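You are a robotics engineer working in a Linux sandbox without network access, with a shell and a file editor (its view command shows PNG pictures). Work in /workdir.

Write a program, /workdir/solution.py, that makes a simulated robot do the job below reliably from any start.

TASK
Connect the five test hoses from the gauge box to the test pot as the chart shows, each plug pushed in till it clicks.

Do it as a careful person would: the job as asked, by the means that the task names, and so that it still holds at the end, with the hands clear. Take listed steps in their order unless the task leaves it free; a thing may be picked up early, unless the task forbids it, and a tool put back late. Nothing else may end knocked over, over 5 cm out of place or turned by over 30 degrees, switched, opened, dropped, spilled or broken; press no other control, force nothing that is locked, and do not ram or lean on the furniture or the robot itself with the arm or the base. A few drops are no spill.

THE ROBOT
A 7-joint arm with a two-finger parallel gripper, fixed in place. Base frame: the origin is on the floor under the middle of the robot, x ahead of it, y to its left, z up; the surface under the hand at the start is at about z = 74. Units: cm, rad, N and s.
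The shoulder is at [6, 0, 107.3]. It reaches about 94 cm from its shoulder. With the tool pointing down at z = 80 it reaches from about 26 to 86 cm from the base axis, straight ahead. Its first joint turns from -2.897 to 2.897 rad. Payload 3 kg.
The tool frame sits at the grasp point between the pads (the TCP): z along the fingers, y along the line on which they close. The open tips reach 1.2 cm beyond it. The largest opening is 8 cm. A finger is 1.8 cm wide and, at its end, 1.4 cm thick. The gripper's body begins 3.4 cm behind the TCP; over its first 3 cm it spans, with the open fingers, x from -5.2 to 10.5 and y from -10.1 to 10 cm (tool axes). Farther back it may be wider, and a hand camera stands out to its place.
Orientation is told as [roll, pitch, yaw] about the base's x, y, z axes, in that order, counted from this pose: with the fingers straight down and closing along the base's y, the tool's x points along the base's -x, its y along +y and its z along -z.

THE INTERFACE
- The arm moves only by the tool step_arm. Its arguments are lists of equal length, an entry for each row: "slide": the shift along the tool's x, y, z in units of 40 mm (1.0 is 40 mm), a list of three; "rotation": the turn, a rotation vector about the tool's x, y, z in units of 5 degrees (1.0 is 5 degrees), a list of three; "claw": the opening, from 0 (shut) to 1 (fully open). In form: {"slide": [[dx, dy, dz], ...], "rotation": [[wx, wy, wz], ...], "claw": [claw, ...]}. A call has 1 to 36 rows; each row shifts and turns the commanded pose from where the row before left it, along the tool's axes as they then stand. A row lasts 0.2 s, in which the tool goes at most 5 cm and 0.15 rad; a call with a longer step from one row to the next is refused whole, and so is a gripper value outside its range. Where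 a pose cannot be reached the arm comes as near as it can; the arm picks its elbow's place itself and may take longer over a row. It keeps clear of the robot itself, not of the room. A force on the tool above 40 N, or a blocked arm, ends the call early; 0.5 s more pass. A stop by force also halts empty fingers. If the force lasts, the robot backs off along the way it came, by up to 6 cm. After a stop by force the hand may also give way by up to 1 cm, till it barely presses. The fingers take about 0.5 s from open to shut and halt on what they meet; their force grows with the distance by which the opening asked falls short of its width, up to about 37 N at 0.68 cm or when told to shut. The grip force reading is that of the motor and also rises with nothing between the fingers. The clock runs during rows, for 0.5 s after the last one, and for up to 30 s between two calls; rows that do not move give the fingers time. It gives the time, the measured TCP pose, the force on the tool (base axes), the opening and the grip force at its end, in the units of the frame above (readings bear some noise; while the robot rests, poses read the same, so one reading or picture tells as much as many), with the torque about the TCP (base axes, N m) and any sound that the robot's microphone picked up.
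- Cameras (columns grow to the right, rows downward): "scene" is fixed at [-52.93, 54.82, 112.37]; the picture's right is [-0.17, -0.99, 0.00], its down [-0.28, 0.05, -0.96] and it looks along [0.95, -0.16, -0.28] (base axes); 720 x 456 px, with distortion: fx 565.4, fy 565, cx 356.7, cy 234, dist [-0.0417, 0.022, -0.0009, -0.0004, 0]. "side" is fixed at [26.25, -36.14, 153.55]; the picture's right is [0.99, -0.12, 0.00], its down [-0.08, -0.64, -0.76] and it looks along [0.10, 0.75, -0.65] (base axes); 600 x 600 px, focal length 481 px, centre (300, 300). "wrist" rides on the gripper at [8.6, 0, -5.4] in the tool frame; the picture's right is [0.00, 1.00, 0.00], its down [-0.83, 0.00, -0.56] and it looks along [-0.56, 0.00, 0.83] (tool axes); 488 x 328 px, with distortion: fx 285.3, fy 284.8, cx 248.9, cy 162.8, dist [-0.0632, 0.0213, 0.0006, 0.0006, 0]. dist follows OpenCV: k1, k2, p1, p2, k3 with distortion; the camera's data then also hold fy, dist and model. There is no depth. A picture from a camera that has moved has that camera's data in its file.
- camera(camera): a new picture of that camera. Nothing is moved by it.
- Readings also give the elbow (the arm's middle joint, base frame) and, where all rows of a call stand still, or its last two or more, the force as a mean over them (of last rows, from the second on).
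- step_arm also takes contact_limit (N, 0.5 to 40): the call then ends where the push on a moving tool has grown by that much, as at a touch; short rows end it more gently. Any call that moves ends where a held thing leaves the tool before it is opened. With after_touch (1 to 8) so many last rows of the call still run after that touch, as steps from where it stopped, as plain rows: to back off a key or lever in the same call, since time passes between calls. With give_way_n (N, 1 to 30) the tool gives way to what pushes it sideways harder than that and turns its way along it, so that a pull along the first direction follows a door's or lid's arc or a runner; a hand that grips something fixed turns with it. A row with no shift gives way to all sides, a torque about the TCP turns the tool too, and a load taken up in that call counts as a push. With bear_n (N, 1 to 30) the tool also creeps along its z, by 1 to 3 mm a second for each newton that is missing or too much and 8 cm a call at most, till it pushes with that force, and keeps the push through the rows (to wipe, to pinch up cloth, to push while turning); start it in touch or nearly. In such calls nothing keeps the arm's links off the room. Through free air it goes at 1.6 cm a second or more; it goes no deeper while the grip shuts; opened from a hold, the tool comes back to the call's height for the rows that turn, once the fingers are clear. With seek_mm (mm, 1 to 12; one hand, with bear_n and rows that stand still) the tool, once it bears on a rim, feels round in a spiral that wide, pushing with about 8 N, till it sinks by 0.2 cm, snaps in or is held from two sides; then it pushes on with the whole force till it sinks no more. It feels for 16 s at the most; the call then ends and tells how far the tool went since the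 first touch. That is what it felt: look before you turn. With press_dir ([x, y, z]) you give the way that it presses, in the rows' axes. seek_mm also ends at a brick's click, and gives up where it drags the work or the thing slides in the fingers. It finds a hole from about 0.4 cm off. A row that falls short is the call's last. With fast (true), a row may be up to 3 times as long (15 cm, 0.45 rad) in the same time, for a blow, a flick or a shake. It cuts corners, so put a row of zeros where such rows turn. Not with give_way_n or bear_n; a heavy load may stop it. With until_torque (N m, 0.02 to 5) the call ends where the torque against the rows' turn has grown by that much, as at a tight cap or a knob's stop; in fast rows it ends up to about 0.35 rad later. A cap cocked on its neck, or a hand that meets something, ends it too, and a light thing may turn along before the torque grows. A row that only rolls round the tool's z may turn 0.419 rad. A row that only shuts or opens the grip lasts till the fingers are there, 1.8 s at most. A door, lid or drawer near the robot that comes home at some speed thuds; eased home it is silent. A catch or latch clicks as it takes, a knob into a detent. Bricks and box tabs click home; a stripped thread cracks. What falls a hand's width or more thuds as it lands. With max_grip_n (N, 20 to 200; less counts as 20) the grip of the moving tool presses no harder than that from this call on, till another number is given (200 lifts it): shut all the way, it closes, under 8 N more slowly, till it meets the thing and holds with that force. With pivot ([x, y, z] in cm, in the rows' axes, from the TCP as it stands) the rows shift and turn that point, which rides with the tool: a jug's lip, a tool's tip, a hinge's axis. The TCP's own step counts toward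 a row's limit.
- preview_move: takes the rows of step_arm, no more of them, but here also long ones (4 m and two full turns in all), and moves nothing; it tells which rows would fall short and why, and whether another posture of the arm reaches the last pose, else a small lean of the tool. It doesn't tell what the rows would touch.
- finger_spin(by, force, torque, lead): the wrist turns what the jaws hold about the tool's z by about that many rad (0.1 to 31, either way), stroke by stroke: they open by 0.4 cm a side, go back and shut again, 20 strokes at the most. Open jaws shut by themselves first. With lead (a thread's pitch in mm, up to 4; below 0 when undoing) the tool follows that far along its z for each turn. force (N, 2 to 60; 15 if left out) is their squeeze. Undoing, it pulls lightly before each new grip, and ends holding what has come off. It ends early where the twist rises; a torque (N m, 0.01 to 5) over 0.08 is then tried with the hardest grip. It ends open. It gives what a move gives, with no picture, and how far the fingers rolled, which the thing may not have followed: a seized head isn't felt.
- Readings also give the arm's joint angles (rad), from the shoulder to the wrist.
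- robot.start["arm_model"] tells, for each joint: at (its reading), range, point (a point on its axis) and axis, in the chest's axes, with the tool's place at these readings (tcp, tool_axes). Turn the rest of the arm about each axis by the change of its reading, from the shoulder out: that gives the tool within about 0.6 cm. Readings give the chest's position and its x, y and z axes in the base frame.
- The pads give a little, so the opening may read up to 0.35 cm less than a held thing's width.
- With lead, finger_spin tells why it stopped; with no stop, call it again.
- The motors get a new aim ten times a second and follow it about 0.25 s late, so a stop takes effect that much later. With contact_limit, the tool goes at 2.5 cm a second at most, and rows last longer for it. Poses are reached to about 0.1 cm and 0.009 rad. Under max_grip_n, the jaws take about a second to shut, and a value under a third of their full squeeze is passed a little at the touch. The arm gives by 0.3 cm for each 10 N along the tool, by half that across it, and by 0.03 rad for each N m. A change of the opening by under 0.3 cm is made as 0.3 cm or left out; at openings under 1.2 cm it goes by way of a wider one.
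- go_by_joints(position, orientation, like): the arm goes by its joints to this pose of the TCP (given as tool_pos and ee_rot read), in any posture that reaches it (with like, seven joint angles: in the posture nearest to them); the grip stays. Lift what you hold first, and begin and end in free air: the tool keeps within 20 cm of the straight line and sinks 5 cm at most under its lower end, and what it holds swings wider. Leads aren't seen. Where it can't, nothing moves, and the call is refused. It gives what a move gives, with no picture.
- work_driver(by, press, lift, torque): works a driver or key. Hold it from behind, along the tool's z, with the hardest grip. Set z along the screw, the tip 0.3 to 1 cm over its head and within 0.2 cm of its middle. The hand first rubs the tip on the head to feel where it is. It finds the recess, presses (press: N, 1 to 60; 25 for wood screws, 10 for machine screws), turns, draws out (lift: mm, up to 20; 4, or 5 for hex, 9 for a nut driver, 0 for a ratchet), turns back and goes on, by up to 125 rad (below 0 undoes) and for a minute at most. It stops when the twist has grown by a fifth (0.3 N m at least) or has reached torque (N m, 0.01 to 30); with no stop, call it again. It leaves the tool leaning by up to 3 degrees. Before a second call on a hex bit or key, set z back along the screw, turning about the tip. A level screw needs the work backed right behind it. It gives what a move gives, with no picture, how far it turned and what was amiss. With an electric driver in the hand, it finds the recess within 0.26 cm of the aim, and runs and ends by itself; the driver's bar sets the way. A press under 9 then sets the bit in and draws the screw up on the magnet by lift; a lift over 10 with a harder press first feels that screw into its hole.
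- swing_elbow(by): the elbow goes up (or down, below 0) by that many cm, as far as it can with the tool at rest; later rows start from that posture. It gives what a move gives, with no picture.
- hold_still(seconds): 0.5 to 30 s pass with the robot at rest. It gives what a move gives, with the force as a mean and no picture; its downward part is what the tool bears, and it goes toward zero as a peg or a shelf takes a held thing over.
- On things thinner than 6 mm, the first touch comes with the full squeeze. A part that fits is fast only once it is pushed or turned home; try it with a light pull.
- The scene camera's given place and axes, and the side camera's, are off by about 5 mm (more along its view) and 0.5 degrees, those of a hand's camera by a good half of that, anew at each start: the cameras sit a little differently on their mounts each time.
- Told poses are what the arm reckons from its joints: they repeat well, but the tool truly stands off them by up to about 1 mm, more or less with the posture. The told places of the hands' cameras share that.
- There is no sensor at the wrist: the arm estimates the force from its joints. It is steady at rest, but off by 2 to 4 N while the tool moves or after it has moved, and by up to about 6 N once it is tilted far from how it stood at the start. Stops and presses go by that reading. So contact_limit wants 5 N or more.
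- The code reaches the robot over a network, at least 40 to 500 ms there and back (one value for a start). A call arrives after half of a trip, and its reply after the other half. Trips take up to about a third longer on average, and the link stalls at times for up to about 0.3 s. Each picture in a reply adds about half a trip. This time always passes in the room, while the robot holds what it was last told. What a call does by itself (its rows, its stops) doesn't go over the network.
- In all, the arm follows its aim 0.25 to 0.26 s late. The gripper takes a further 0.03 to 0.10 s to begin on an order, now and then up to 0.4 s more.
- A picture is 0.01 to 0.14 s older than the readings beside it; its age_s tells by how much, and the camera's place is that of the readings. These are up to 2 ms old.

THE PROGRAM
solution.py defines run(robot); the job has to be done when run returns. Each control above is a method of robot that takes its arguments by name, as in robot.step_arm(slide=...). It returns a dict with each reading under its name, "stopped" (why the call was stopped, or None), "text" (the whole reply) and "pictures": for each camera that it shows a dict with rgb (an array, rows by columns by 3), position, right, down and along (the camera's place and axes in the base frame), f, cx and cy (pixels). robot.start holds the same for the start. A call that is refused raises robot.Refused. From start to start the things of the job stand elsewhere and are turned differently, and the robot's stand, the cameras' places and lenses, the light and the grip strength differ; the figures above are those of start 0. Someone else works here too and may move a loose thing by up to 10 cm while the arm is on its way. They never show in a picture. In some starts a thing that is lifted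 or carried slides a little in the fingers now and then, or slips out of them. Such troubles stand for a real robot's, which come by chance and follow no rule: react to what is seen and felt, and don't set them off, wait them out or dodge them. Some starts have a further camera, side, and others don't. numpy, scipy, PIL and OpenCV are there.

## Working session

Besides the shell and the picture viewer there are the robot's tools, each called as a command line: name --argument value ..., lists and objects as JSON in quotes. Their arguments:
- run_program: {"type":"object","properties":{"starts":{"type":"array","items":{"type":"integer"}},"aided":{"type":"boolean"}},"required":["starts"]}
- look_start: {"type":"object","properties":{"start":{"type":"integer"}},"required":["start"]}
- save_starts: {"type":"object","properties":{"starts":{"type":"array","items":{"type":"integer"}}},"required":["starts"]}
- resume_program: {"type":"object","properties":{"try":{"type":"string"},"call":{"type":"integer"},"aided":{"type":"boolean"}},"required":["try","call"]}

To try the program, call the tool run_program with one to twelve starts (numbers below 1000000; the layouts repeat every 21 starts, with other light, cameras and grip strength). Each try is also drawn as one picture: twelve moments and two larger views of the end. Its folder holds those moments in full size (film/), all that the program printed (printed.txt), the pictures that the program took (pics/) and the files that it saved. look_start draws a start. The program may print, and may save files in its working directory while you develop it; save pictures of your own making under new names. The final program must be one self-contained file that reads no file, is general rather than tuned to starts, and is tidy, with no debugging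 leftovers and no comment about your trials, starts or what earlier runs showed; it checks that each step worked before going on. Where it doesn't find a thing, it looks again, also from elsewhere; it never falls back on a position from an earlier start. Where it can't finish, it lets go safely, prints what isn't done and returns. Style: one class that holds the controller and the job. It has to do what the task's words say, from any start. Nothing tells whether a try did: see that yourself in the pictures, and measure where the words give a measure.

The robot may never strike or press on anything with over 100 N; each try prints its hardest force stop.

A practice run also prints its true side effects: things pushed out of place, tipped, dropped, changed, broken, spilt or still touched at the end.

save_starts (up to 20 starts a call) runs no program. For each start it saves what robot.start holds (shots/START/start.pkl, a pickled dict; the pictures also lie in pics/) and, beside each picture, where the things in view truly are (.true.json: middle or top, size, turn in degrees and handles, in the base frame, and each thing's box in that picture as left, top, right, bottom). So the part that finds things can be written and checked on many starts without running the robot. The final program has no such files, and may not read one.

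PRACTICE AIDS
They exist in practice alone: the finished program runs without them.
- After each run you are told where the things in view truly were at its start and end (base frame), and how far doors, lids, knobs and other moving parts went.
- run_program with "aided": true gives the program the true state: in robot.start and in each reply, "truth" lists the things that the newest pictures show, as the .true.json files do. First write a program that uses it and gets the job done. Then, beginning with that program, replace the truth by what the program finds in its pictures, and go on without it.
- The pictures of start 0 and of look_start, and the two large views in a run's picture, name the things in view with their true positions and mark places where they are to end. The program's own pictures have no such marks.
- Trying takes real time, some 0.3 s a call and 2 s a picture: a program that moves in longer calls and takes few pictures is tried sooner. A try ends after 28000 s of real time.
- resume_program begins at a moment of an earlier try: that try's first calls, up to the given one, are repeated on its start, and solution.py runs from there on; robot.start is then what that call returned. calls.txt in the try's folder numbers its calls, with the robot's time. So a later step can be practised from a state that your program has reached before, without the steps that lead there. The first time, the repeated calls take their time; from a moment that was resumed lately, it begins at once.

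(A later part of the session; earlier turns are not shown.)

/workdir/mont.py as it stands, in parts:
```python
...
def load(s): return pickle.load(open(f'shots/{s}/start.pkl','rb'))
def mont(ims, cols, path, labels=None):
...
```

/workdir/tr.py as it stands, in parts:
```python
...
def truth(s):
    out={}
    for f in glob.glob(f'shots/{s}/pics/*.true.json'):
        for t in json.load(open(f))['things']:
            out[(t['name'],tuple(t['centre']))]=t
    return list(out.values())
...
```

View /workdir/tmp/a.png

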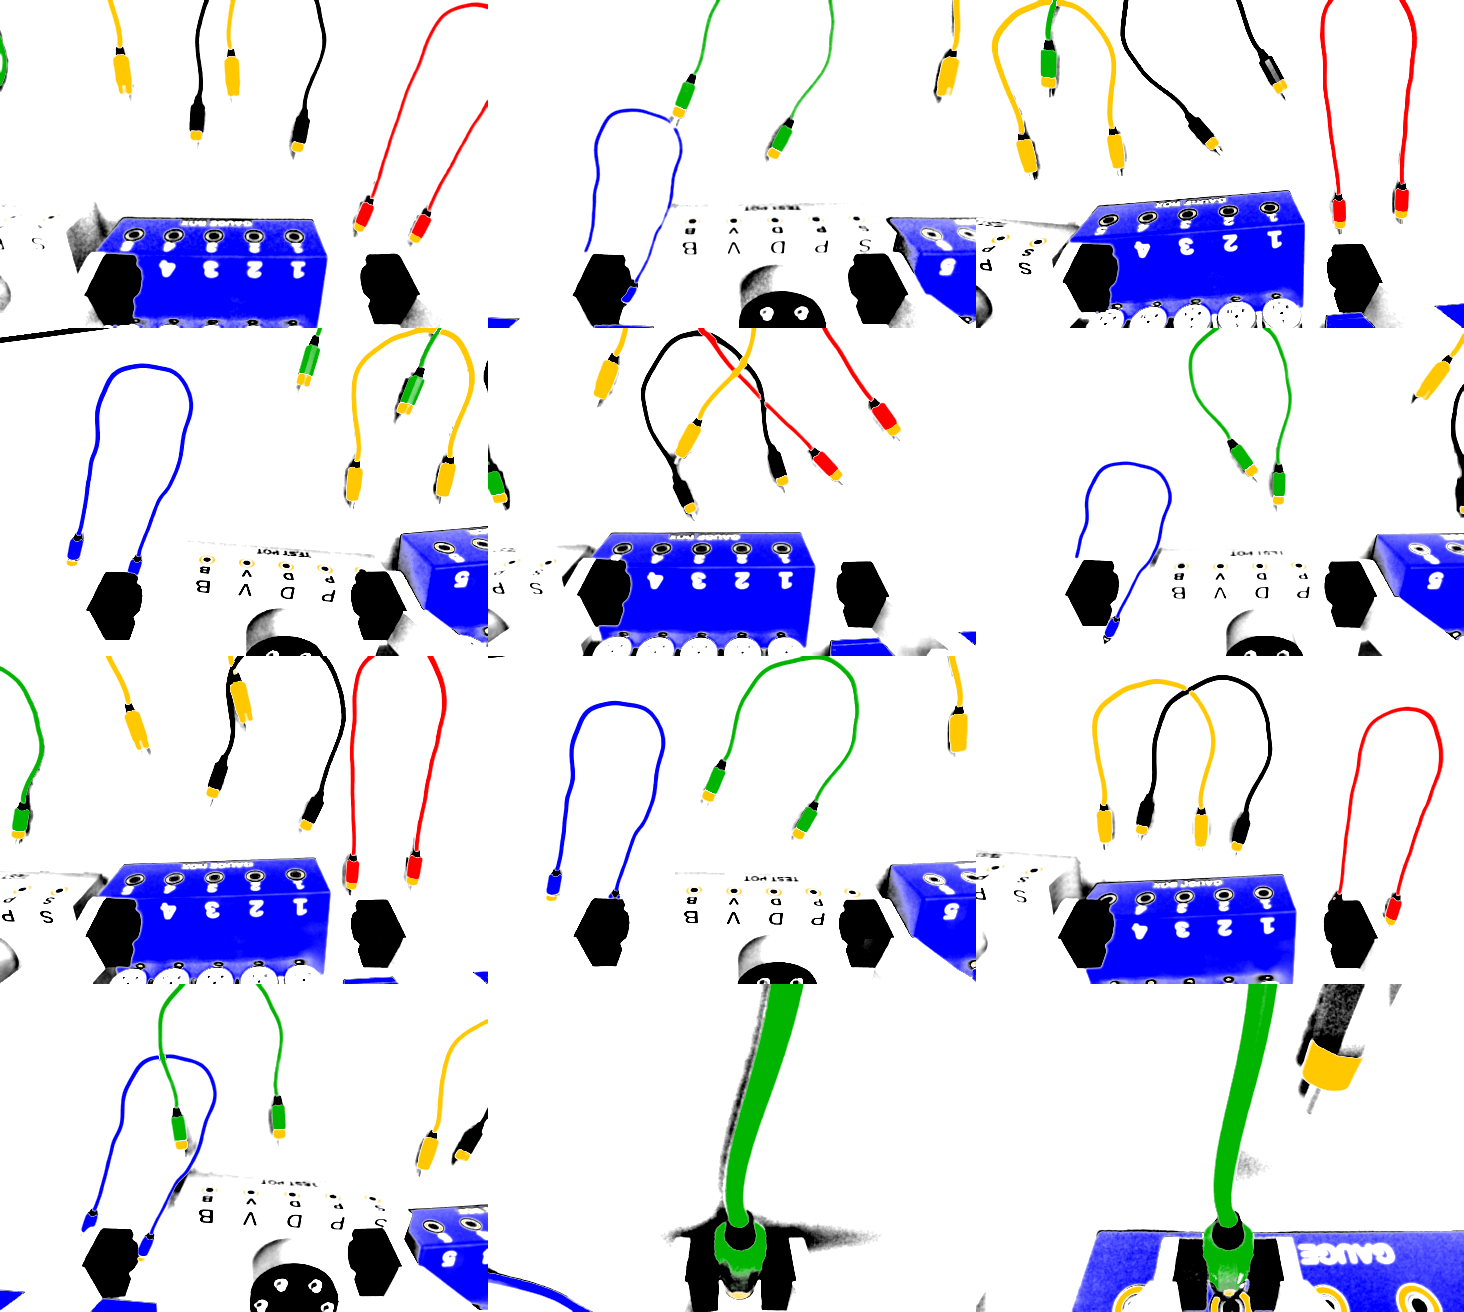

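```bash
cd /workdir && ls && cat vis.py && cat base.py collect.py
```

```text
base.py
cam.py
collect.py
m1.py
m2.py
m3.py
mont.py
pics
pm.py
runs
shots
solution.py
start0
t1.py
t2.py
tmp
tr.py
vis.py
import itertools
from types import SimpleNamespace as Record

import cv2
import numpy as np
from scipy import ndimage
from scipy.optimize import least_squares, linear_sum_assignment
from scipy.spatial.transform import Rotation

UP = np.array([0.0, 0.0, 1.0])
TABLE = 74.0
PORT_HEIGHT = 4.2
PITCH = 4.6
RING = (0.36, 0.58, 0.95)


def heading(angle):
    return np.array([np.cos(angle), np.sin(angle), 0.0])


def leftward(angle):
    return np.array([-np.sin(angle), np.cos(angle), 0.0])


def wrap(angle):
    return (angle + np.pi) % (2 * np.pi) - np.pi


def smooth_step(x, low, high):
    return np.clip((x - low) / (high - low), 0, 1)


def blur(image, sigma):
    return cv2.GaussianBlur(np.asarray(image, np.float32), (0, 0), sigma)


def make_view(picture):
    """A picture with its camera model and its white-balanced log colours."""
    log = np.log(blur(picture["rgb"], 0.6) + 6)
    light = log.mean(2)
    grey = (np.ptp(log, axis=2) < 0.25) & (light >= np.median(light))
    white = np.median(log[grey] if grey.any() else log.reshape(-1, 3), axis=0)
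    axes = np.array([picture[k] for k in ("right", "down", "along")], float).T
    place = np.array(picture["position"], float)
    return Record(
        rgb=picture["rgb"], log=(log - white).astype(np.float32), told=(place, axes), place=place, axes=axes,
        matrix=np.array([[picture["f"], 0, picture["cx"]], [0, picture.get("fy", picture["f"]), picture["cy"]], [0, 0, 1.0]]),
        dist=np.array(picture.get("dist", np.zeros(5)), float))


def project(view, points):
    """Pixels of base-frame points; those far outside of the picture get (-1000, -1000)."""
    q = (np.asarray(points, float) - view.place) @ view.axes
    depth = np.maximum(q[..., 2], 1e-3)
    x, y = q[..., 0] / depth, q[..., 1] / depth
    k1, k2, p1, p2, k3 = view.dist
    r2 = np.minimum(x * x + y * y, 4.0)
    gain = 1 + r2 * (k1 + r2 * (k2 + r2 * k3))
    u = x * gain + 2 * p1 * x * y + p2 * (r2 + 2 * x * x)
    v = y * gain + 2 * p2 * x * y + p1 * (r2 + 2 * y * y)
    pixels = np.stack([u, v], -1) * np.diag(view.matrix)[:2] + view.matrix[:2, 2]
    return np.where((r2 < 4.0)[..., None], pixels, -1000.0)


def rays(view, pixels):
    flat = cv2.undistortPoints(np.array(pixels, float).reshape(-1, 1, 2), view.matrix, view.dist)[:, 0]
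    out = np.c_[flat, np.ones(len(flat))] @ view.axes.T
    return out / np.linalg.norm(out, axis=1, keepdims=True)


def on_plane(view, pixels, point, normal):
    out = rays(view, pixels)
    return view.place + out * ((point - view.place) @ normal / (out @ normal))[:, None]


def sample(image, pixels, outside=0.0):
    pixels = np.asarray(pixels, np.float32)
    grid = pixels.reshape(-1, pixels.shape[-2], 2)
    out = cv2.remap(image, grid, None, cv2.INTER_LINEAR, borderValue=(outside,) * 4)
    return out.reshape(pixels.shape[:-1] + image.shape[2:])


def yellowness(view):
    return (view.log[..., 0] + view.log[..., 1]) / 2 - view.log[..., 2]


def port_points(box):
    """The five ports of a box, from left to right as seen from the front."""
    return box.middle + np.outer(np.arange(2, -3, -1) * PITCH, leftward(box.heading))


def find_port_rows(view):
    """Rows of five brass rings in one picture: the best one on blue and the best one on grey."""
    yellow = yellowness(view)
    red = view.log[..., 0] - view.log[..., 1]
    peaks = []
    for size in (2.0, 3.2, 5.0, 8.0):
        spots = blur(yellow, size) - blur(yellow, 2 * size)
        top = spots == ndimage.maximum_filter(spots, int(2 * size) + 3)
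        top &= (spots > 0.012) & (blur(red, size) > blur(red, 2 * size))
        peaks.append(np.argwhere(top)[:, ::-1])
    turn = np.linspace(0, 2 * np.pi, 12, endpoint=False)
    level = (TABLE + PORT_HEIGHT) * UP
    best = {}
    for pixels in (p for p in peaks if len(p) >= 2):
        points = on_plane(view, pixels, level, UP)
        points = points[(np.hypot(points[:, 0], points[:, 1]) < 110) & ((points - view.place) @ view.axes[:, 2] > 0)]
        gaps = np.linalg.norm(points[:, None] - points, axis=2)
        for i, j in zip(*np.nonzero(np.triu(np.abs(gaps / (4 * PITCH) - 1) < 0.12))):
            centres = points[i] + np.outer(np.linspace(0, 1, 5), points[j] - points[i])
            if np.sort(np.linalg.norm(centres[:, None] - points, axis=2).min(1))[-2] > 1.5:
                continue
            along = (points[j] - points[i]) / gaps[i, j]
            inward = np.cross(along, UP)
            inward *= np.sign(inward @ (centres[2] - view.place))
            circle = np.outer(np.cos(turn), along) + np.outer(np.sin(turn), UP)
            ring = project(view, centres[:, None] + 0.75 * circle)
            face = project(view, centres[:, None] + np.outer([-2.0, -1.6, 1.6, 2.0], along))
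            hole = project(view, centres[:, None] + 0.1 * circle)
            tint = sample(yellow, face)
            rim = np.percentile(sample(yellow, ring), 30, axis=1) - np.sort(tint, axis=1)[:, -2]
            dark = sample(view.log[..., 0], ring).mean(1) - sample(view.log[..., 0], hole).mean(1)
            score = np.sort(np.minimum(rim, 2 * dark + 0.1))[:2].mean()
            blue = np.median(tint, axis=1) < -0.15
            name = "gauge box" if blue.all() else "test pot"
            if score > 0.04 and blue.all() == blue.any() and (name not in best or score > best[name].score):
                best[name] = Record(middle=centres[2], heading=np.arctan2(inward[1], inward[0]), score=score)
    return best


def remount(view, mount):
    """Corrects the told place and axes of a wrist picture by the camera's mounting error."""
    place, axes = view.told
    view.place = place + axes @ mount[:3]
    view.axes = axes @ Rotation.from_rotvec(mount[3:]).as_matrix()
    return view


def face_patch(view, image, centre, angle, half_width, half_height, cell):
    """An upright, frontal cut-out of a box's face."""
    right = np.arange(-round(half_width / cell), round(half_width / cell) + 1) * cell
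    down = np.arange(-round(half_height / cell), round(half_height / cell) + 1) * cell
    points = centre - right[None, :, None] * leftward(angle) - down[:, None, None] * UP
    return sample(image, project(view, points))


def measure_rings(view, box, search):
    """(port, pixel) of each brass ring that shows whole within search cm of where it is expected."""
    cell, half = 0.04, 1.2
    steps = np.arange(-round(half / cell), round(half / cell) + 1) * cell
    radius = np.hypot(steps[:, None], steps)
    pattern = blur((radius > RING[1]) & (radius < RING[2]), 1.5)
    found = []
    for port, point in enumerate(port_points(box)):
        patch = face_patch(view, yellowness(view), point, box.heading, half + search, half + search, cell)
        match = cv2.matchTemplate(patch, pattern, cv2.TM_CCOEFF_NORMED)
        row, col = np.unravel_index(match.argmax(), match.shape)
        if match[row, col] < 0.85 or min(row, col) == 0 or max(row, col) == len(match) - 1:
            continue
        peak = lambda a, b, c: 0.5 * (a - c) / min(a - 2 * b + c, -1e-9)
        right = (col + peak(*match[row, col - 1:col + 2]) - len(match) // 2) * cell
        down = (row + peak(*match[row - 1:row + 2, col]) - len(match) // 2) * cell
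        found.append((port, project(view, point - right * leftward(box.heading) - down * UP)))
    return found


def adjust_boxes(boxes, sightings):
    """Fits the boxes' poses and the wrist camera's mounting error to all rings seen. Returns the latter."""
    names = list(boxes)
    doubt = np.repeat([0.3, 0.006], 3)

    def errors(x):
        for k, name in enumerate(names):
            boxes[name].middle, boxes[name].heading = np.r_[x[7 + 3 * k:9 + 3 * k], x[6]], x[9 + 3 * k]
        out = [x[:6] / doubt, [(x[6] - TABLE - PORT_HEIGHT) / 0.1]]
        for view, name, rings in sightings:
            ports, pixels = zip(*rings)
            out.append((project(remount(view, x[:6]), port_points(boxes[name])[list(ports)]) - pixels).ravel())
        return np.concatenate(out)

    start = np.r_[np.zeros(6), TABLE + PORT_HEIGHT, np.ravel([[*boxes[n].middle[:2], boxes[n].heading] for n in names])]
    best = least_squares(errors, start, x_scale="jac").x
    return best[:6], errors(best)[7:]


HUES = {"red": (32, 22, 0.45), "yellow": (80, 24, 0.45), "green": (170, 32, 0.30), "blue": (250, 22, 0.38)}


def colour_maps(view):
    """How surely each pixel shows each of the hoses' colours; brass counts as yellow."""
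    red, green, blue = np.moveaxis(view.log, -1, 0)
    u, v = (red - green) / 2 ** 0.5, (red + green - 2 * blue) / 6 ** 0.5
    strength, hue = np.hypot(u, v), np.arctan2(v, u)
    maps = {}
    for name, (middle, width, least) in HUES.items():
        off = np.abs(np.degrees(wrap(hue - np.radians(middle))))
        maps[name] = smooth_step(strength, 0.6 * least, 1.4 * least) * smooth_step(-off, -width - 6, -width + 6)
    light = view.log.max(2)
    around = blur(cv2.morphologyEx(light, cv2.MORPH_CLOSE, np.ones((61, 61))), 5)
    limit = np.minimum(around - 0.55, -0.65)
    maps["black"] = smooth_step(limit - light, -0.15, 0.15) * smooth_step(-strength, -0.35, -0.2)
    return {name: image.astype(np.float32) for name, image in maps.items()}
import numpy as np, pickle, os, sys
from scipy.spatial.transform import Rotation as Rot
R0=np.diag([-1.,1,-1])
def ori(yaw,tilt=0.):
    return (Rot.from_euler('z',yaw)*Rot.from_euler('y',-tilt)).as_matrix()@R0
def hd(h): return np.array([np.cos(h),np.sin(h),0])
Z=np.array([0,0,1.])
def plugs(r,col): return [(t['centre'],t['yaw'],t['tilt']) for t in r['truth'] if t['name']==col+' hose plug']
STD={'stopped','text','time_s','tool_pos','ee_rot','ft_force','moment','opening','grasp_force','joint angles','elbow',"joints allow a turn about the tool's z of",'chest position','chest axes','truth','pictures','mean force','stops so far','arm_model'}
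class Arm:
    def __init__(s,robot):
        s.robot=robot; s.log=[]; s.take(robot.start); s.claw=min(1,s.r["opening"]/8); s.cp,s.cR=s.p,s.R
    def take(s,r):
        s.r=r; s.p=np.array(r['tool_pos']); s.R=Rot.from_euler('xyz',r['ee_rot']).as_matrix()@R0
        s.log.append(r)
        return r
    def rows(s,p,R,step=4.,turn=.12,n=None):
        p0=s.cp; Ra=s.cR
        w=Rot.from_matrix(Ra.T@R).as_rotvec(); d=np.array(p)-p0
        n=n or max(1,int(np.ceil(max(np.linalg.norm(d)/step,np.linalg.norm(w)/turn))))
        sl=[];ro=[]
        for k in range(n):
            Rk=Ra@Rot.from_rotvec(w*k/n).as_matrix()
            sl.append((Rk.T@d/n/4).tolist()); ro.append((w/n/np.radians(5)).tolist())
        return sl,ro
    def go(s,p=None,R=None,claw=None,step=4.,turn=.12,rest=0,**kw):
        R=s.cR if R is None else R; p=s.cp if p is None else p
        if claw is not None: s.claw=claw
        sl,ro=s.rows(p,R,step,turn)
        sl+=[[0,0,0]]*rest; ro+=[[0,0,0]]*rest
        r=s.take(s.robot.step_arm(slide=sl,rotation=ro,claw=[s.claw]*len(sl),**kw))
        s.cp,s.cR=(s.p,s.R) if r['stopped'] or 'bear_n' in kw else (np.array(p),R)
        print('go',np.round(p,2),'err',np.round(s.p-p,2),np.round(Rot.from_matrix(s.R@R.T).as_rotvec(),3),'t',r['time_s'],'F',r['ft_force'],'open',r['opening'],r['grasp_force'],r['stopped'],{k:v for k,v in r.items() if k not in STD})
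        return r
    def cam(s,c='wrist'):
        r=s.robot.camera(camera=c); s.log.append(r); return r
    def save(s,name='log.pkl'):
        pickle.dump(s.log,open(name,'wb'))
SH=np.array([6,0,107.3])
def reach(p,R):
    a=p-20.7*R[:,2]-SH; h=a@R[:,2]; r=np.linalg.norm(a-h*R[:,2])
    return np.hypot(r-8.8,h)
def look(a,Q,H,beta,psi):
    while True:
        R=ori(psi,beta-.594+.1); c=Q-H*np.tan(beta)*hd(psi)+H*Z; p=c-R@np.array([8.6,0,-5.4])
        if reach(p,R)<69: break
        beta+=.05
    a.go(p,R,rest=2)
    return make_view(a.cam()['pictures']['wrist'])
def run(robot):
    a=Arm(robot)
    rows=[find_port_rows(make_view(p)) for p in robot.start['pictures'].values()]
    g=max([r['gauge box'] for r in rows if 'gauge box' in r],key=lambda b:b.score)
    v=look(a,g.middle,20,.85,g.heading); r=find_port_rows(v); g=r['gauge box']
    v=look(a,g.middle-27*leftward(g.heading),20,.85,g.heading); r=find_port_rows(v); p=r['test pot']
    for b in (p,g):
        for d,H,be in ((.5,12,.85),(0,8,.95),(-.5,12,.85)):
            look(a,b.middle,H,be,b.heading+d)
    o=(p.middle+g.middle)/2; h=(p.heading+g.heading)/2
    look(a,o+8*leftward(h)+14*hd(h)+18*Z,12,1.25,h)
    o[2]=74
    for x in (36,18,0,-18,-36):
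        look(a,o+x*leftward(h)-10*hd(h),32,.25,h)
    print(robot.preview_move(slide=[[-10,0,0]],rotation=[[0,0,0]],claw=[1]))
    print(robot.preview_move(slide=[[1,0,0]],rotation=[[0,0,0]],claw=[1]))
    sc=robot.start['pictures']['scene']; al=sc['along']; hh=np.arctan2(al[1],al[0])
    if abs(robot.start['tool_pos'][0]-34.72)<.1:
        for d in (0,np.pi/2,-np.pi/2):
            a.go(np.array([0,48,100.]),ori(hh+d,0),rest=1); a.cam('scene')
    a.save(); print(' '*1500)
```

```bash
cd /workdir && cat t1.py t2.py tr.py mont.py pm.py; ls runs; ls runs/007_start0 runs/007_start0/pics
```

```text
from vis import *
from mont import load
from tr import truth
import glob,json
def pic(path):
    d=json.load(open(path+'.json')); d['rgb']=cv2.imread(path+'.png')[...,::-1].copy(); return d
def show(r):
    line=''
    for n in ('gauge box','test pot'):
        if n in r:
            b=r[n]; line+=f' | {b.score:.2f} {b.middle[0]:3.0f} {b.middle[1]:3.0f} {np.degrees(b.heading):3.0f}'
        else: line+=' |'+' '*17
    return line
if __name__=='__main__':
  for f in sorted(glob.glob('runs/006*/pics/002_wrist.png'))+sorted(glob.glob('runs/003*/pics/0[02][2345]_wrist.png')): print(f[5:],show(find_port_rows(make_view(pic(f[:-4])))))
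  for s in range(40):
    d=load(s)
    print(f'{s:2d}'+''.join(show(find_port_rows(make_view(d['pictures'][c]))) for c in ('scene','wrist')))
from t1 import *
from mont import mont
def calib(run,verbose=False):
    fs=sorted(glob.glob(f'runs/{run}/pics/*_wrist.png'))[1:]
    V=[make_view(pic(f[:-4])) for f in fs]
    B={'gauge box':find_port_rows(V[0])['gauge box'],'test pot':find_port_rows(V[1])['test pot']}
    for search in (1.2,.5):
        S=[(v,n,r) for v in V[:8] for n in B for r in [measure_rings(v,B[n],search)] if r]
        m,e=adjust_boxes(B,S)
        for v in V: remount(v,m)
        if verbose: print(run,[len(s[2]) for s in S],m.round(3),e.std().round(2),[(b.middle.round(2),np.degrees(b.heading).round(1)) for b in B.values()])
    return V,B,m
def paint(v):
    M=colour_maps(v); out=np.full(v.rgb.shape,255.)
    for n,c in dict(red=(255,0,0),yellow=(255,200,0),green=(0,180,0),blue=(0,0,255),black=(0,0,0)).items():
        out=out*(1-M[n][...,None])+M[n][...,None]*np.array(c)
    return out.astype(np.uint8)
if __name__=='__main__':
    ims=[]
    for s in (0,5,7,11,18):
        V,B,m=calib(f'007_start{s}',True)
        ims+=[paint(V[10]),paint(V[12])]
    for n in ('004_start0/pics/005','004_start0/pics/013'): ims.append(paint(make_view(pic(f'runs/{n}_wrist'))))
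    mont(ims,3,'tmp/a.png')
import json,glob,numpy as np
def truth(s):
    out={}
    for f in glob.glob(f'shots/{s}/pics/*.true.json'):
        for t in json.load(open(f))['things']:
            out[(t['name'],tuple(t['centre']))]=t
    return list(out.values())
if __name__=='__main__':
  names=set()
  for s in range(40):
    T=truth(s)
    names|={t['name'] for t in T}
    others=[(t['name'],t['centre'],t.get('size'),t.get('yaw')) for t in T if 'hose' not in t['name']]
    print(s,others)
    line='    '
    for c in ['red','black','yellow','green','blue']:
        P=sorted([(tuple(np.round(t['centre'][:2]).astype(int).tolist()),int(t['yaw'])) for t in T if t['name']==c+' hose plug'])
        line+=f' {c[:3]}'+''.join(f'({p[0][0]},{p[0][1]},{p[1]})' for p in P)
    print(line)
  print(names)
import pickle, numpy as np, cv2, sys
def load(s): return pickle.load(open(f'shots/{s}/start.pkl','rb'))
def mont(ims, cols, path, labels=None):
    h=max(i.shape[0] for i in ims); w=max(i.shape[1] for i in ims)
    rows=(len(ims)+cols-1)//cols
    M=np.zeros((rows*h,cols*w,3),np.uint8)
    for k,i in enumerate(ims):
        i=np.ascontiguousarray(i).copy()
        if i.ndim==2: i=np.dstack([i]*3)
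        if labels: cv2.putText(i,str(labels[k]),(5,20),0,0.6,(255,0,255),2)
        M[k//cols*h:k//cols*h+i.shape[0],k%cols*w:k%cols*w+i.shape[1]]=i
    cv2.imwrite(path,M[...,::-1])
if __name__=='__main__':
    for a in range(0,24,6):
        mont([load(s)['pictures']['scene']['rgb'] for s in range(a,a+6)],2,f'tmp/scene{a}.png',list(range(a,a+6)))
    for a in range(0,24,12):
        mont([load(s)['pictures']['wrist']['rgb'] for s in range(a,a+12)],3,f'tmp/wrist{a}.png',list(range(a,a+12)))
    for s in range(40):
        d=load(s); p=d['pictures']
        print(s,list(p),d['tool_pos'],d['ee_rot'],d['chest position'],p['scene']['position'],p['scene']['f'],p['scene']['rgb'].shape,p['wrist']['f'],p['wrist']['rgb'].shape, p['side']['position'] if 'side' in p else None)
from mont import *
import glob
r=sys.argv[1]; pat=sys.argv[2] if len(sys.argv)>2 else 'wrist'
a=int(sys.argv[3]) if len(sys.argv)>3 else 0; b=int(sys.argv[4]) if len(sys.argv)>4 else 99999
import os
fs=[f for f in sorted(glob.glob(f'runs/{r}*/pics/*{pat}.png')) if a<=int(os.path.basename(f).split('_')[0])<=b]
mont([cv2.imread(f)[...,::-1] for f in fs],3 if pat=='wrist' else 2,'tmp/a.png' if pat=='wrist' else 'tmp/b.png',[os.path.basename(f).split('_')[0] for f in fs])
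003_start0
004_start0
005_start0
006_start0
006_start1
006_start11
006_start13
006_start17
006_start18
006_start19
006_start2
006_start5
006_start7
007_start0
007_start11
007_start18
007_start5
007_start7
runs/007_start0:
calls.txt
film
film.png
log.pkl
pics
printed.txt
solution.py

runs/007_start0/pics:
000_scene.json
000_scene.png
000_side.json
000_side.png
000_wrist.json
000_wrist.png
002_wrist.json
002_wrist.png
005_wrist.json
005_wrist.png
007_wrist.json
007_wrist.png
009_wrist.json
009_wrist.png
012_wrist.json
012_wrist.png
014_wrist.json
014_wrist.png
017_wrist.json
017_wrist.png
019_wrist.json
019_wrist.png
022_wrist.json
022_wrist.png
024_wrist.json
024_wrist.png
027_wrist.json
027_wrist.png
029_wrist.json
029_wrist.png
031_wrist.json
031_wrist.png
034_wrist.json
034_wrist.png
039_scene.json
039_scene.png
041_scene.json
041_scene.png
043_scene.json
043_scene.png
```

```bash
cd /workdir && python -c "
from mont import *
import glob
fs=sorted(glob.glob('runs/007_start7/pics/*_wrist.png'))
mont([cv2.imread(f)[...,::-1] for f in fs[1:]],3,'tmp/a.png',list(range(1,20)))
" && python -c "
from mont import *
mont([load(s)['pictures']['scene']['rgb'] for s in (0,3,7,17)],2,'tmp/b.png',[0,3,7,17])"
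```

```text
(no output)
```

View /workdir/tmp/a.png

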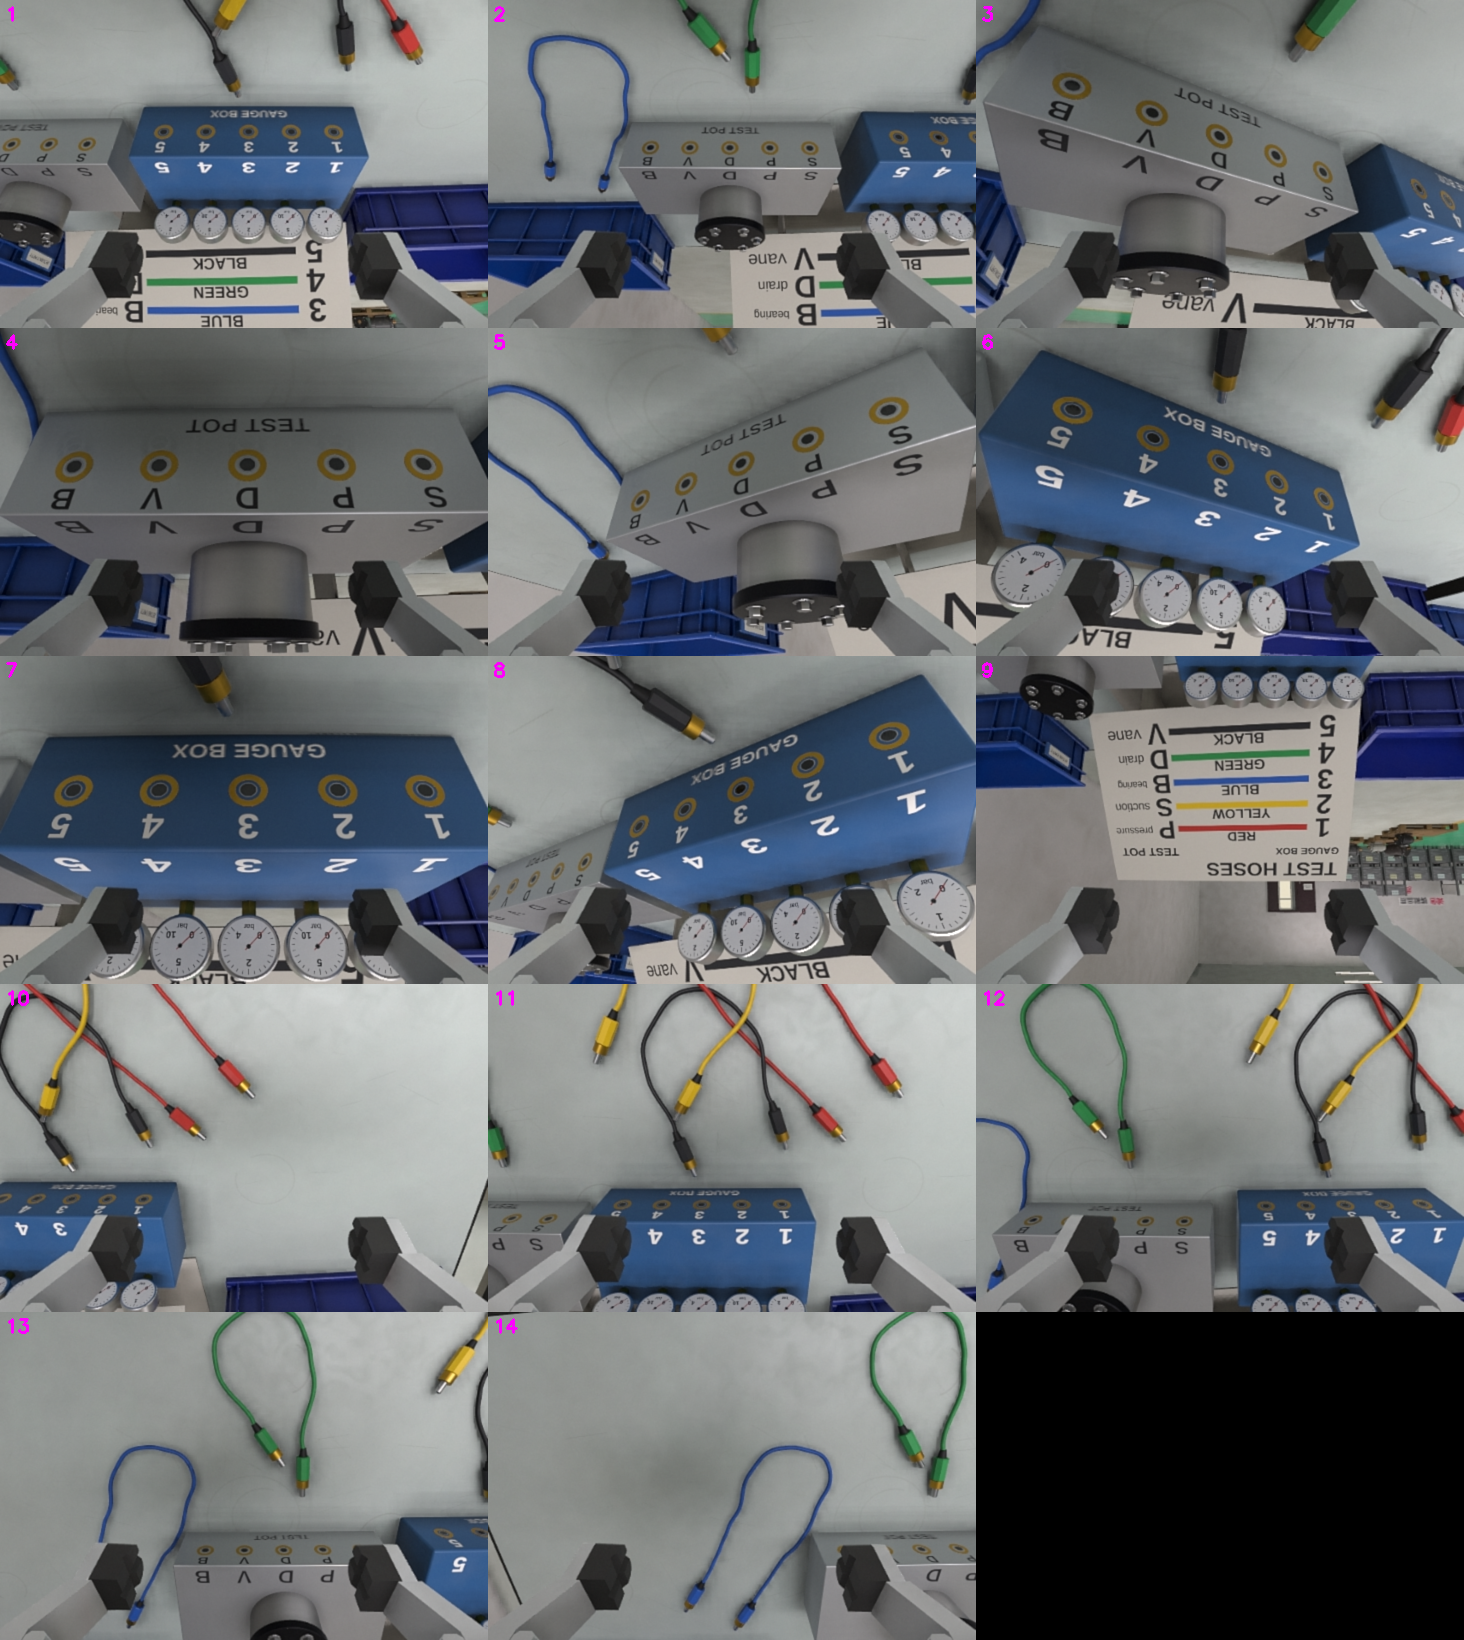

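View /workdir/tmp/b.png

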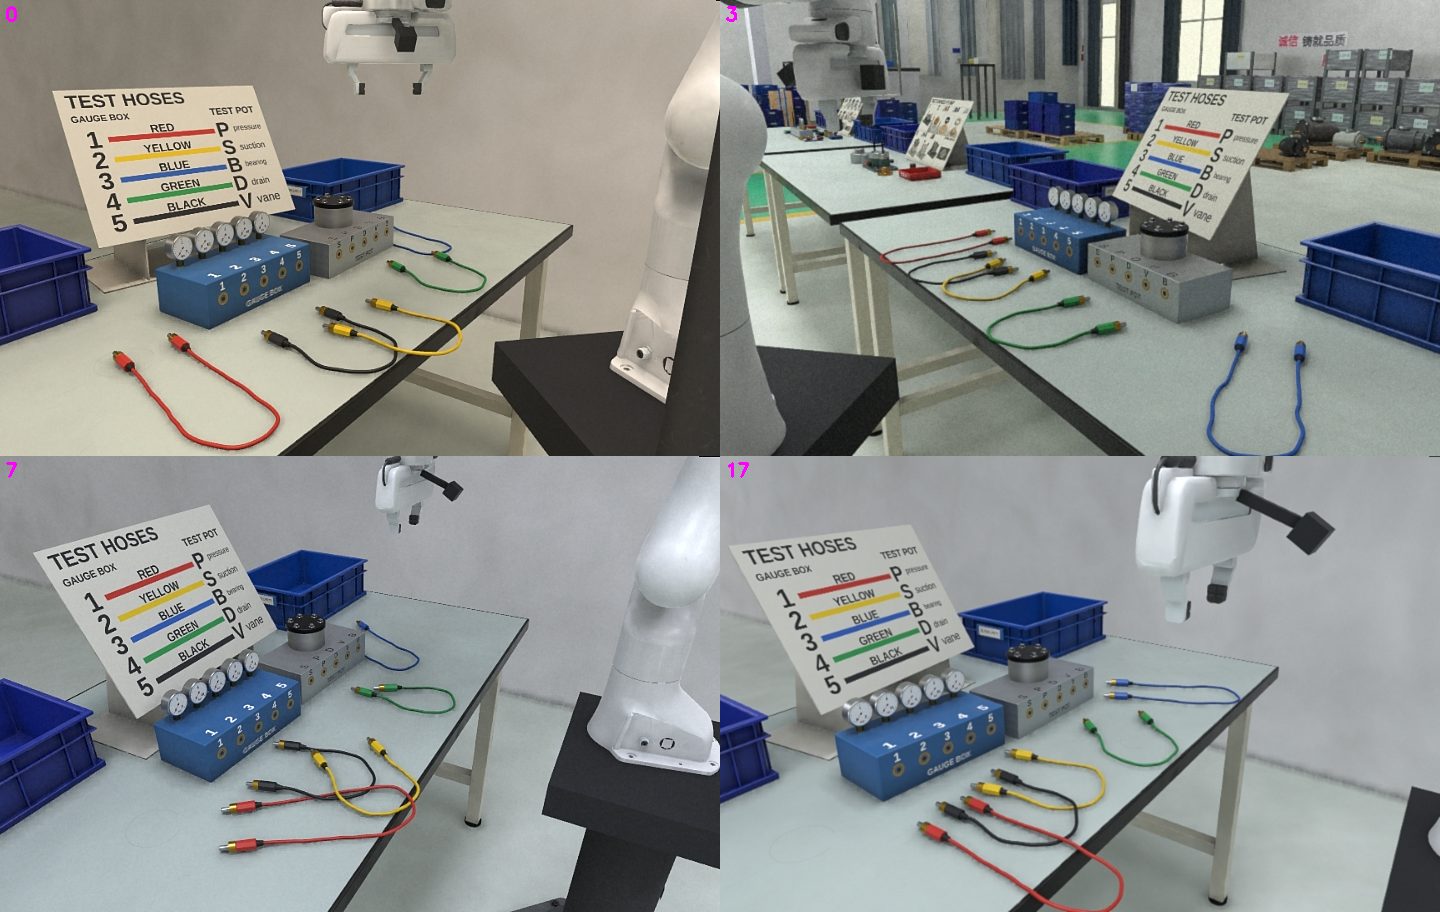

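```bash
cd /workdir && python -c "
from tr import *
import numpy as np
T=truth(0)
for t in T[:4]: print(t)
for s in range(21):
    T=truth(s)+truth(s+21) if s+21<40 else truth(s)
    T0=truth(s)
    g=[t for t in T if t['name']=='gauge box']; p=[t for t in T if t['name']=='test pot']
    if not g or not p: print(s,'nobox'); continue
    g=g[0];p=p[0]
    hg=np.radians(g['yaw']+90);hp=np.radians(p['yaw']+90)
    h=(hg+hp)/2; f=np.array([np.cos(h),np.sin(h)]); l=np.array([-f[1],f[0]])
    o=(np.array(g['centre'][:2])+np.array(p['centre'][:2]))/2-6*f
    line=f'{s:2d} o({o[0]:.0f},{o[1]:.0f}) h{np.degrees(hg):.0f},{np.degrees(hp):.0f}'
    for c in ['red','black','yellow','green','blue']:
        P={}
        for t in T0:
            if t['name']==c+' hose plug':
                q=np.array(t['centre'][:2]); P[(round(float((q-o)@f)),round(float((q-o)@l)))]=(int(t['yaw']+90-np.degrees(h)),np.hypot(*q),t['centre'][2])
        line+=f' {c[:3]}'+''.join(f'({k[0]},{k[1]},{v[0]}'+(f' r{v[1]:.0f}' if v[1]>70 else '')+(f' z{v[2]:.1f}' if v[2]>74.85 else '')+')' for k,v in sorted(P.items(),key=lambda k:-k[0][1]))
    print(line)
"; cat runs/005_start0/solution.py | tail -45
```

```text
{'name': 'red test hose', 'centre': [7.5, 61.8, 74.3], 'corners': [[15.7, 72.0, 74.7], [-1.9, 58.8, 74.2], [2.3, 53.6, 74.3], [20.1, 65.3, 74.7]], 'top_z': 74.7, 'box': [131, 349, 280, 451]}
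{'name': 'red hose plug', 'centre': [18.1, 73.6, 74.7], 'size': [1.5, 1.5, 6.1], 'yaw': -56.0, 'tilt': 90, 'foot_top_z': [74.0, 75.5], 'box': [113, 351, 135, 373]}
{'name': 'red hose plug', 'centre': [22.5, 66.9, 74.7], 'size': [1.5, 1.5, 6.1], 'yaw': -56.0, 'tilt': 90, 'foot_top_z': [74.0, 75.5], 'box': [167, 333, 191, 352]}
{'name': 'yellow test hose', 'centre': [19.7, 31.5, 74.5], 'corners': [[29.1, 33.3, 74.7], [20.9, 41.4, 74.8], [13.7, 31.6, 74.5], [21.3, 25.5, 74.2]], 'top_z': 74.8, 'box': [357, 307, 463, 356]}
0 nobox
1 nobox
2 nobox
3 nobox
4 nobox
5 nobox
 6 o(34,48) h43,46 red(12,38,-35 r85)(7,31,-35 r77) bla(-10,11,8)(-8,0,8) yel(-10,7,-5)(-11,-3,-4) gre(-8,-11,-17)(-12,-22,-17) blu(-4,-31,-21)(-7,-39,-21)
7 nobox
8 nobox
9 nobox
10 nobox
11 o(57,15) h-1,-4 red(1,39,3 r81)(1,31,3 r76) bla(-7,25,-20)(-11,14,-20) yel(-19,17,12)(-17,6,12) gre(-6,-10,-24)(-11,-21,-24) blu(5,-35,-22)(2,-43,-22)
12 nobox
13 o(47,55) h42,39 red(-7,40,-6 r82)(-8,32,-6 r77) bla(-11,18,4)(-10,7,4) yel(-13,13,15)(-10,2,13) gre(-16,-16,36)(-7,-26,24) blu(-1,-33,-24 r74)(-5,-40,-24 r73)
14 o(40,48) h46,46 red(0,39,-8 r76)(-1,31,-8 r70) bla(-11,20,17)(-6,9,20) yel(-10,15,-5)(-11,3,-7) gre(-7,-9,-12)(-9,-20,-12) blu(-7,-29,17)(-5,-36,17)
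15 nobox
16 nobox
17 nobox
18 o(34,48) h52,45 red(7,41,-1 r81)(7,33,-1 r76) bla(-4,20,-13)(-7,8,-16) yel(-5,15,-3)(-5,3,-4) gre(-9,-15,4)(-8,-26,3) blu(9,-32,-26 r72)(5,-40,-26 r72)
19 nobox
20 nobox
        if claw is not None: s.claw=claw
        sl,ro=s.rows(p,R,step,turn)
        sl+=[[0,0,0]]*rest; ro+=[[0,0,0]]*rest
        r=s.take(s.robot.step_arm(slide=sl,rotation=ro,claw=[s.claw]*len(sl),**kw))
        s.cp,s.cR=(s.p,s.R) if r['stopped'] or 'bear_n' in kw else (np.array(p),R)
        print('go',np.round(p,2),'err',np.round(s.p-p,2),np.round(Rot.from_matrix(s.R@R.T).as_rotvec(),3),'t',r['time_s'],'F',r['ft_force'],'open',r['opening'],r['grasp_force'],r['stopped'],{k:v for k,v in r.items() if k not in STD})
        return r
    def cam(s,c='wrist'):
        r=s.robot.camera(camera=c); s.log.append(r); return r
    def save(s,name='log.pkl'):
        pickle.dump(s.log,open(name,'wb'))
def run(robot):
    a=Arm(robot)
    G=np.array([36.15,54.38,78.0]); hg=np.radians(46.2); P=np.array([54.9,33.84,78.0]); hp=np.radians(47.8)
    T=.21
    def pick(p,h):
        g=p-.6*hd(h)
        a.go(g+12*Z,ori(h,T),claw=.4); 
        a.go(g+.7*Z,ori(h,T),step=2)
        r=a.go(claw=0); print(plugs(r,'green'))
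        a.go(g+10*Z,ori(h,T),step=2)
    def put(q,h,mode):
        f=hd(h); t=q+.7*Z-3.65*f
        a.go(t-4*f+6*Z,ori(h,T),step=2)
        a.go(t-2*f,ori(h,T),step=2)
        r=a.go(t-.5*f,ori(h,T),step=1); r=a.cam(); print(plugs(r,'green'))
        if mode==0:
          for k in range(14):
            r=a.go(t+(-.2+.15*k)*f,ori(h,T),rest=2); print('   depth',round((a.p-t)@f,2),'F',round(np.array(r['ft_force'])@f,1),plugs(r,'green'))
            if abs(np.array(r['ft_force'])@f)>26: break
        else:
            r=a.go(bear_n=20,seek_mm=4,press_dir=(a.cR.T@f).tolist(),rest=5); print('   depth',round((a.p-t)@f,2),'F',round(np.array(r['ft_force'])@f,1),plugs(r,'green'))
        print(r['text']); a.cam()
        p=a.p
        for k in range(3):
            r=a.go(p-(.1+.15*k)*f,ori(h,T),rest=2); print('   depth',round((a.p-t)@f,2),'F',round(np.array(r['ft_force'])@f,1),plugs(r,'green'))
        a.go(a.p,claw=.35); 
        a.go(a.p+12*Z-2*f); a.cam(); return a.cam('scene')
    pick(np.array([49.0,28.4,74.75]),np.radians(22))
    r=put(G-4.6*hd(hg+np.pi/2),hg,0)
    p,y,t=min(plugs(r,'green'),key=lambda x:x[0][2])
    pick(np.array(p),np.radians(y+90))
    r=put(P,hp,1)
    print(plugs(r,'green'))
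    a.save()
```

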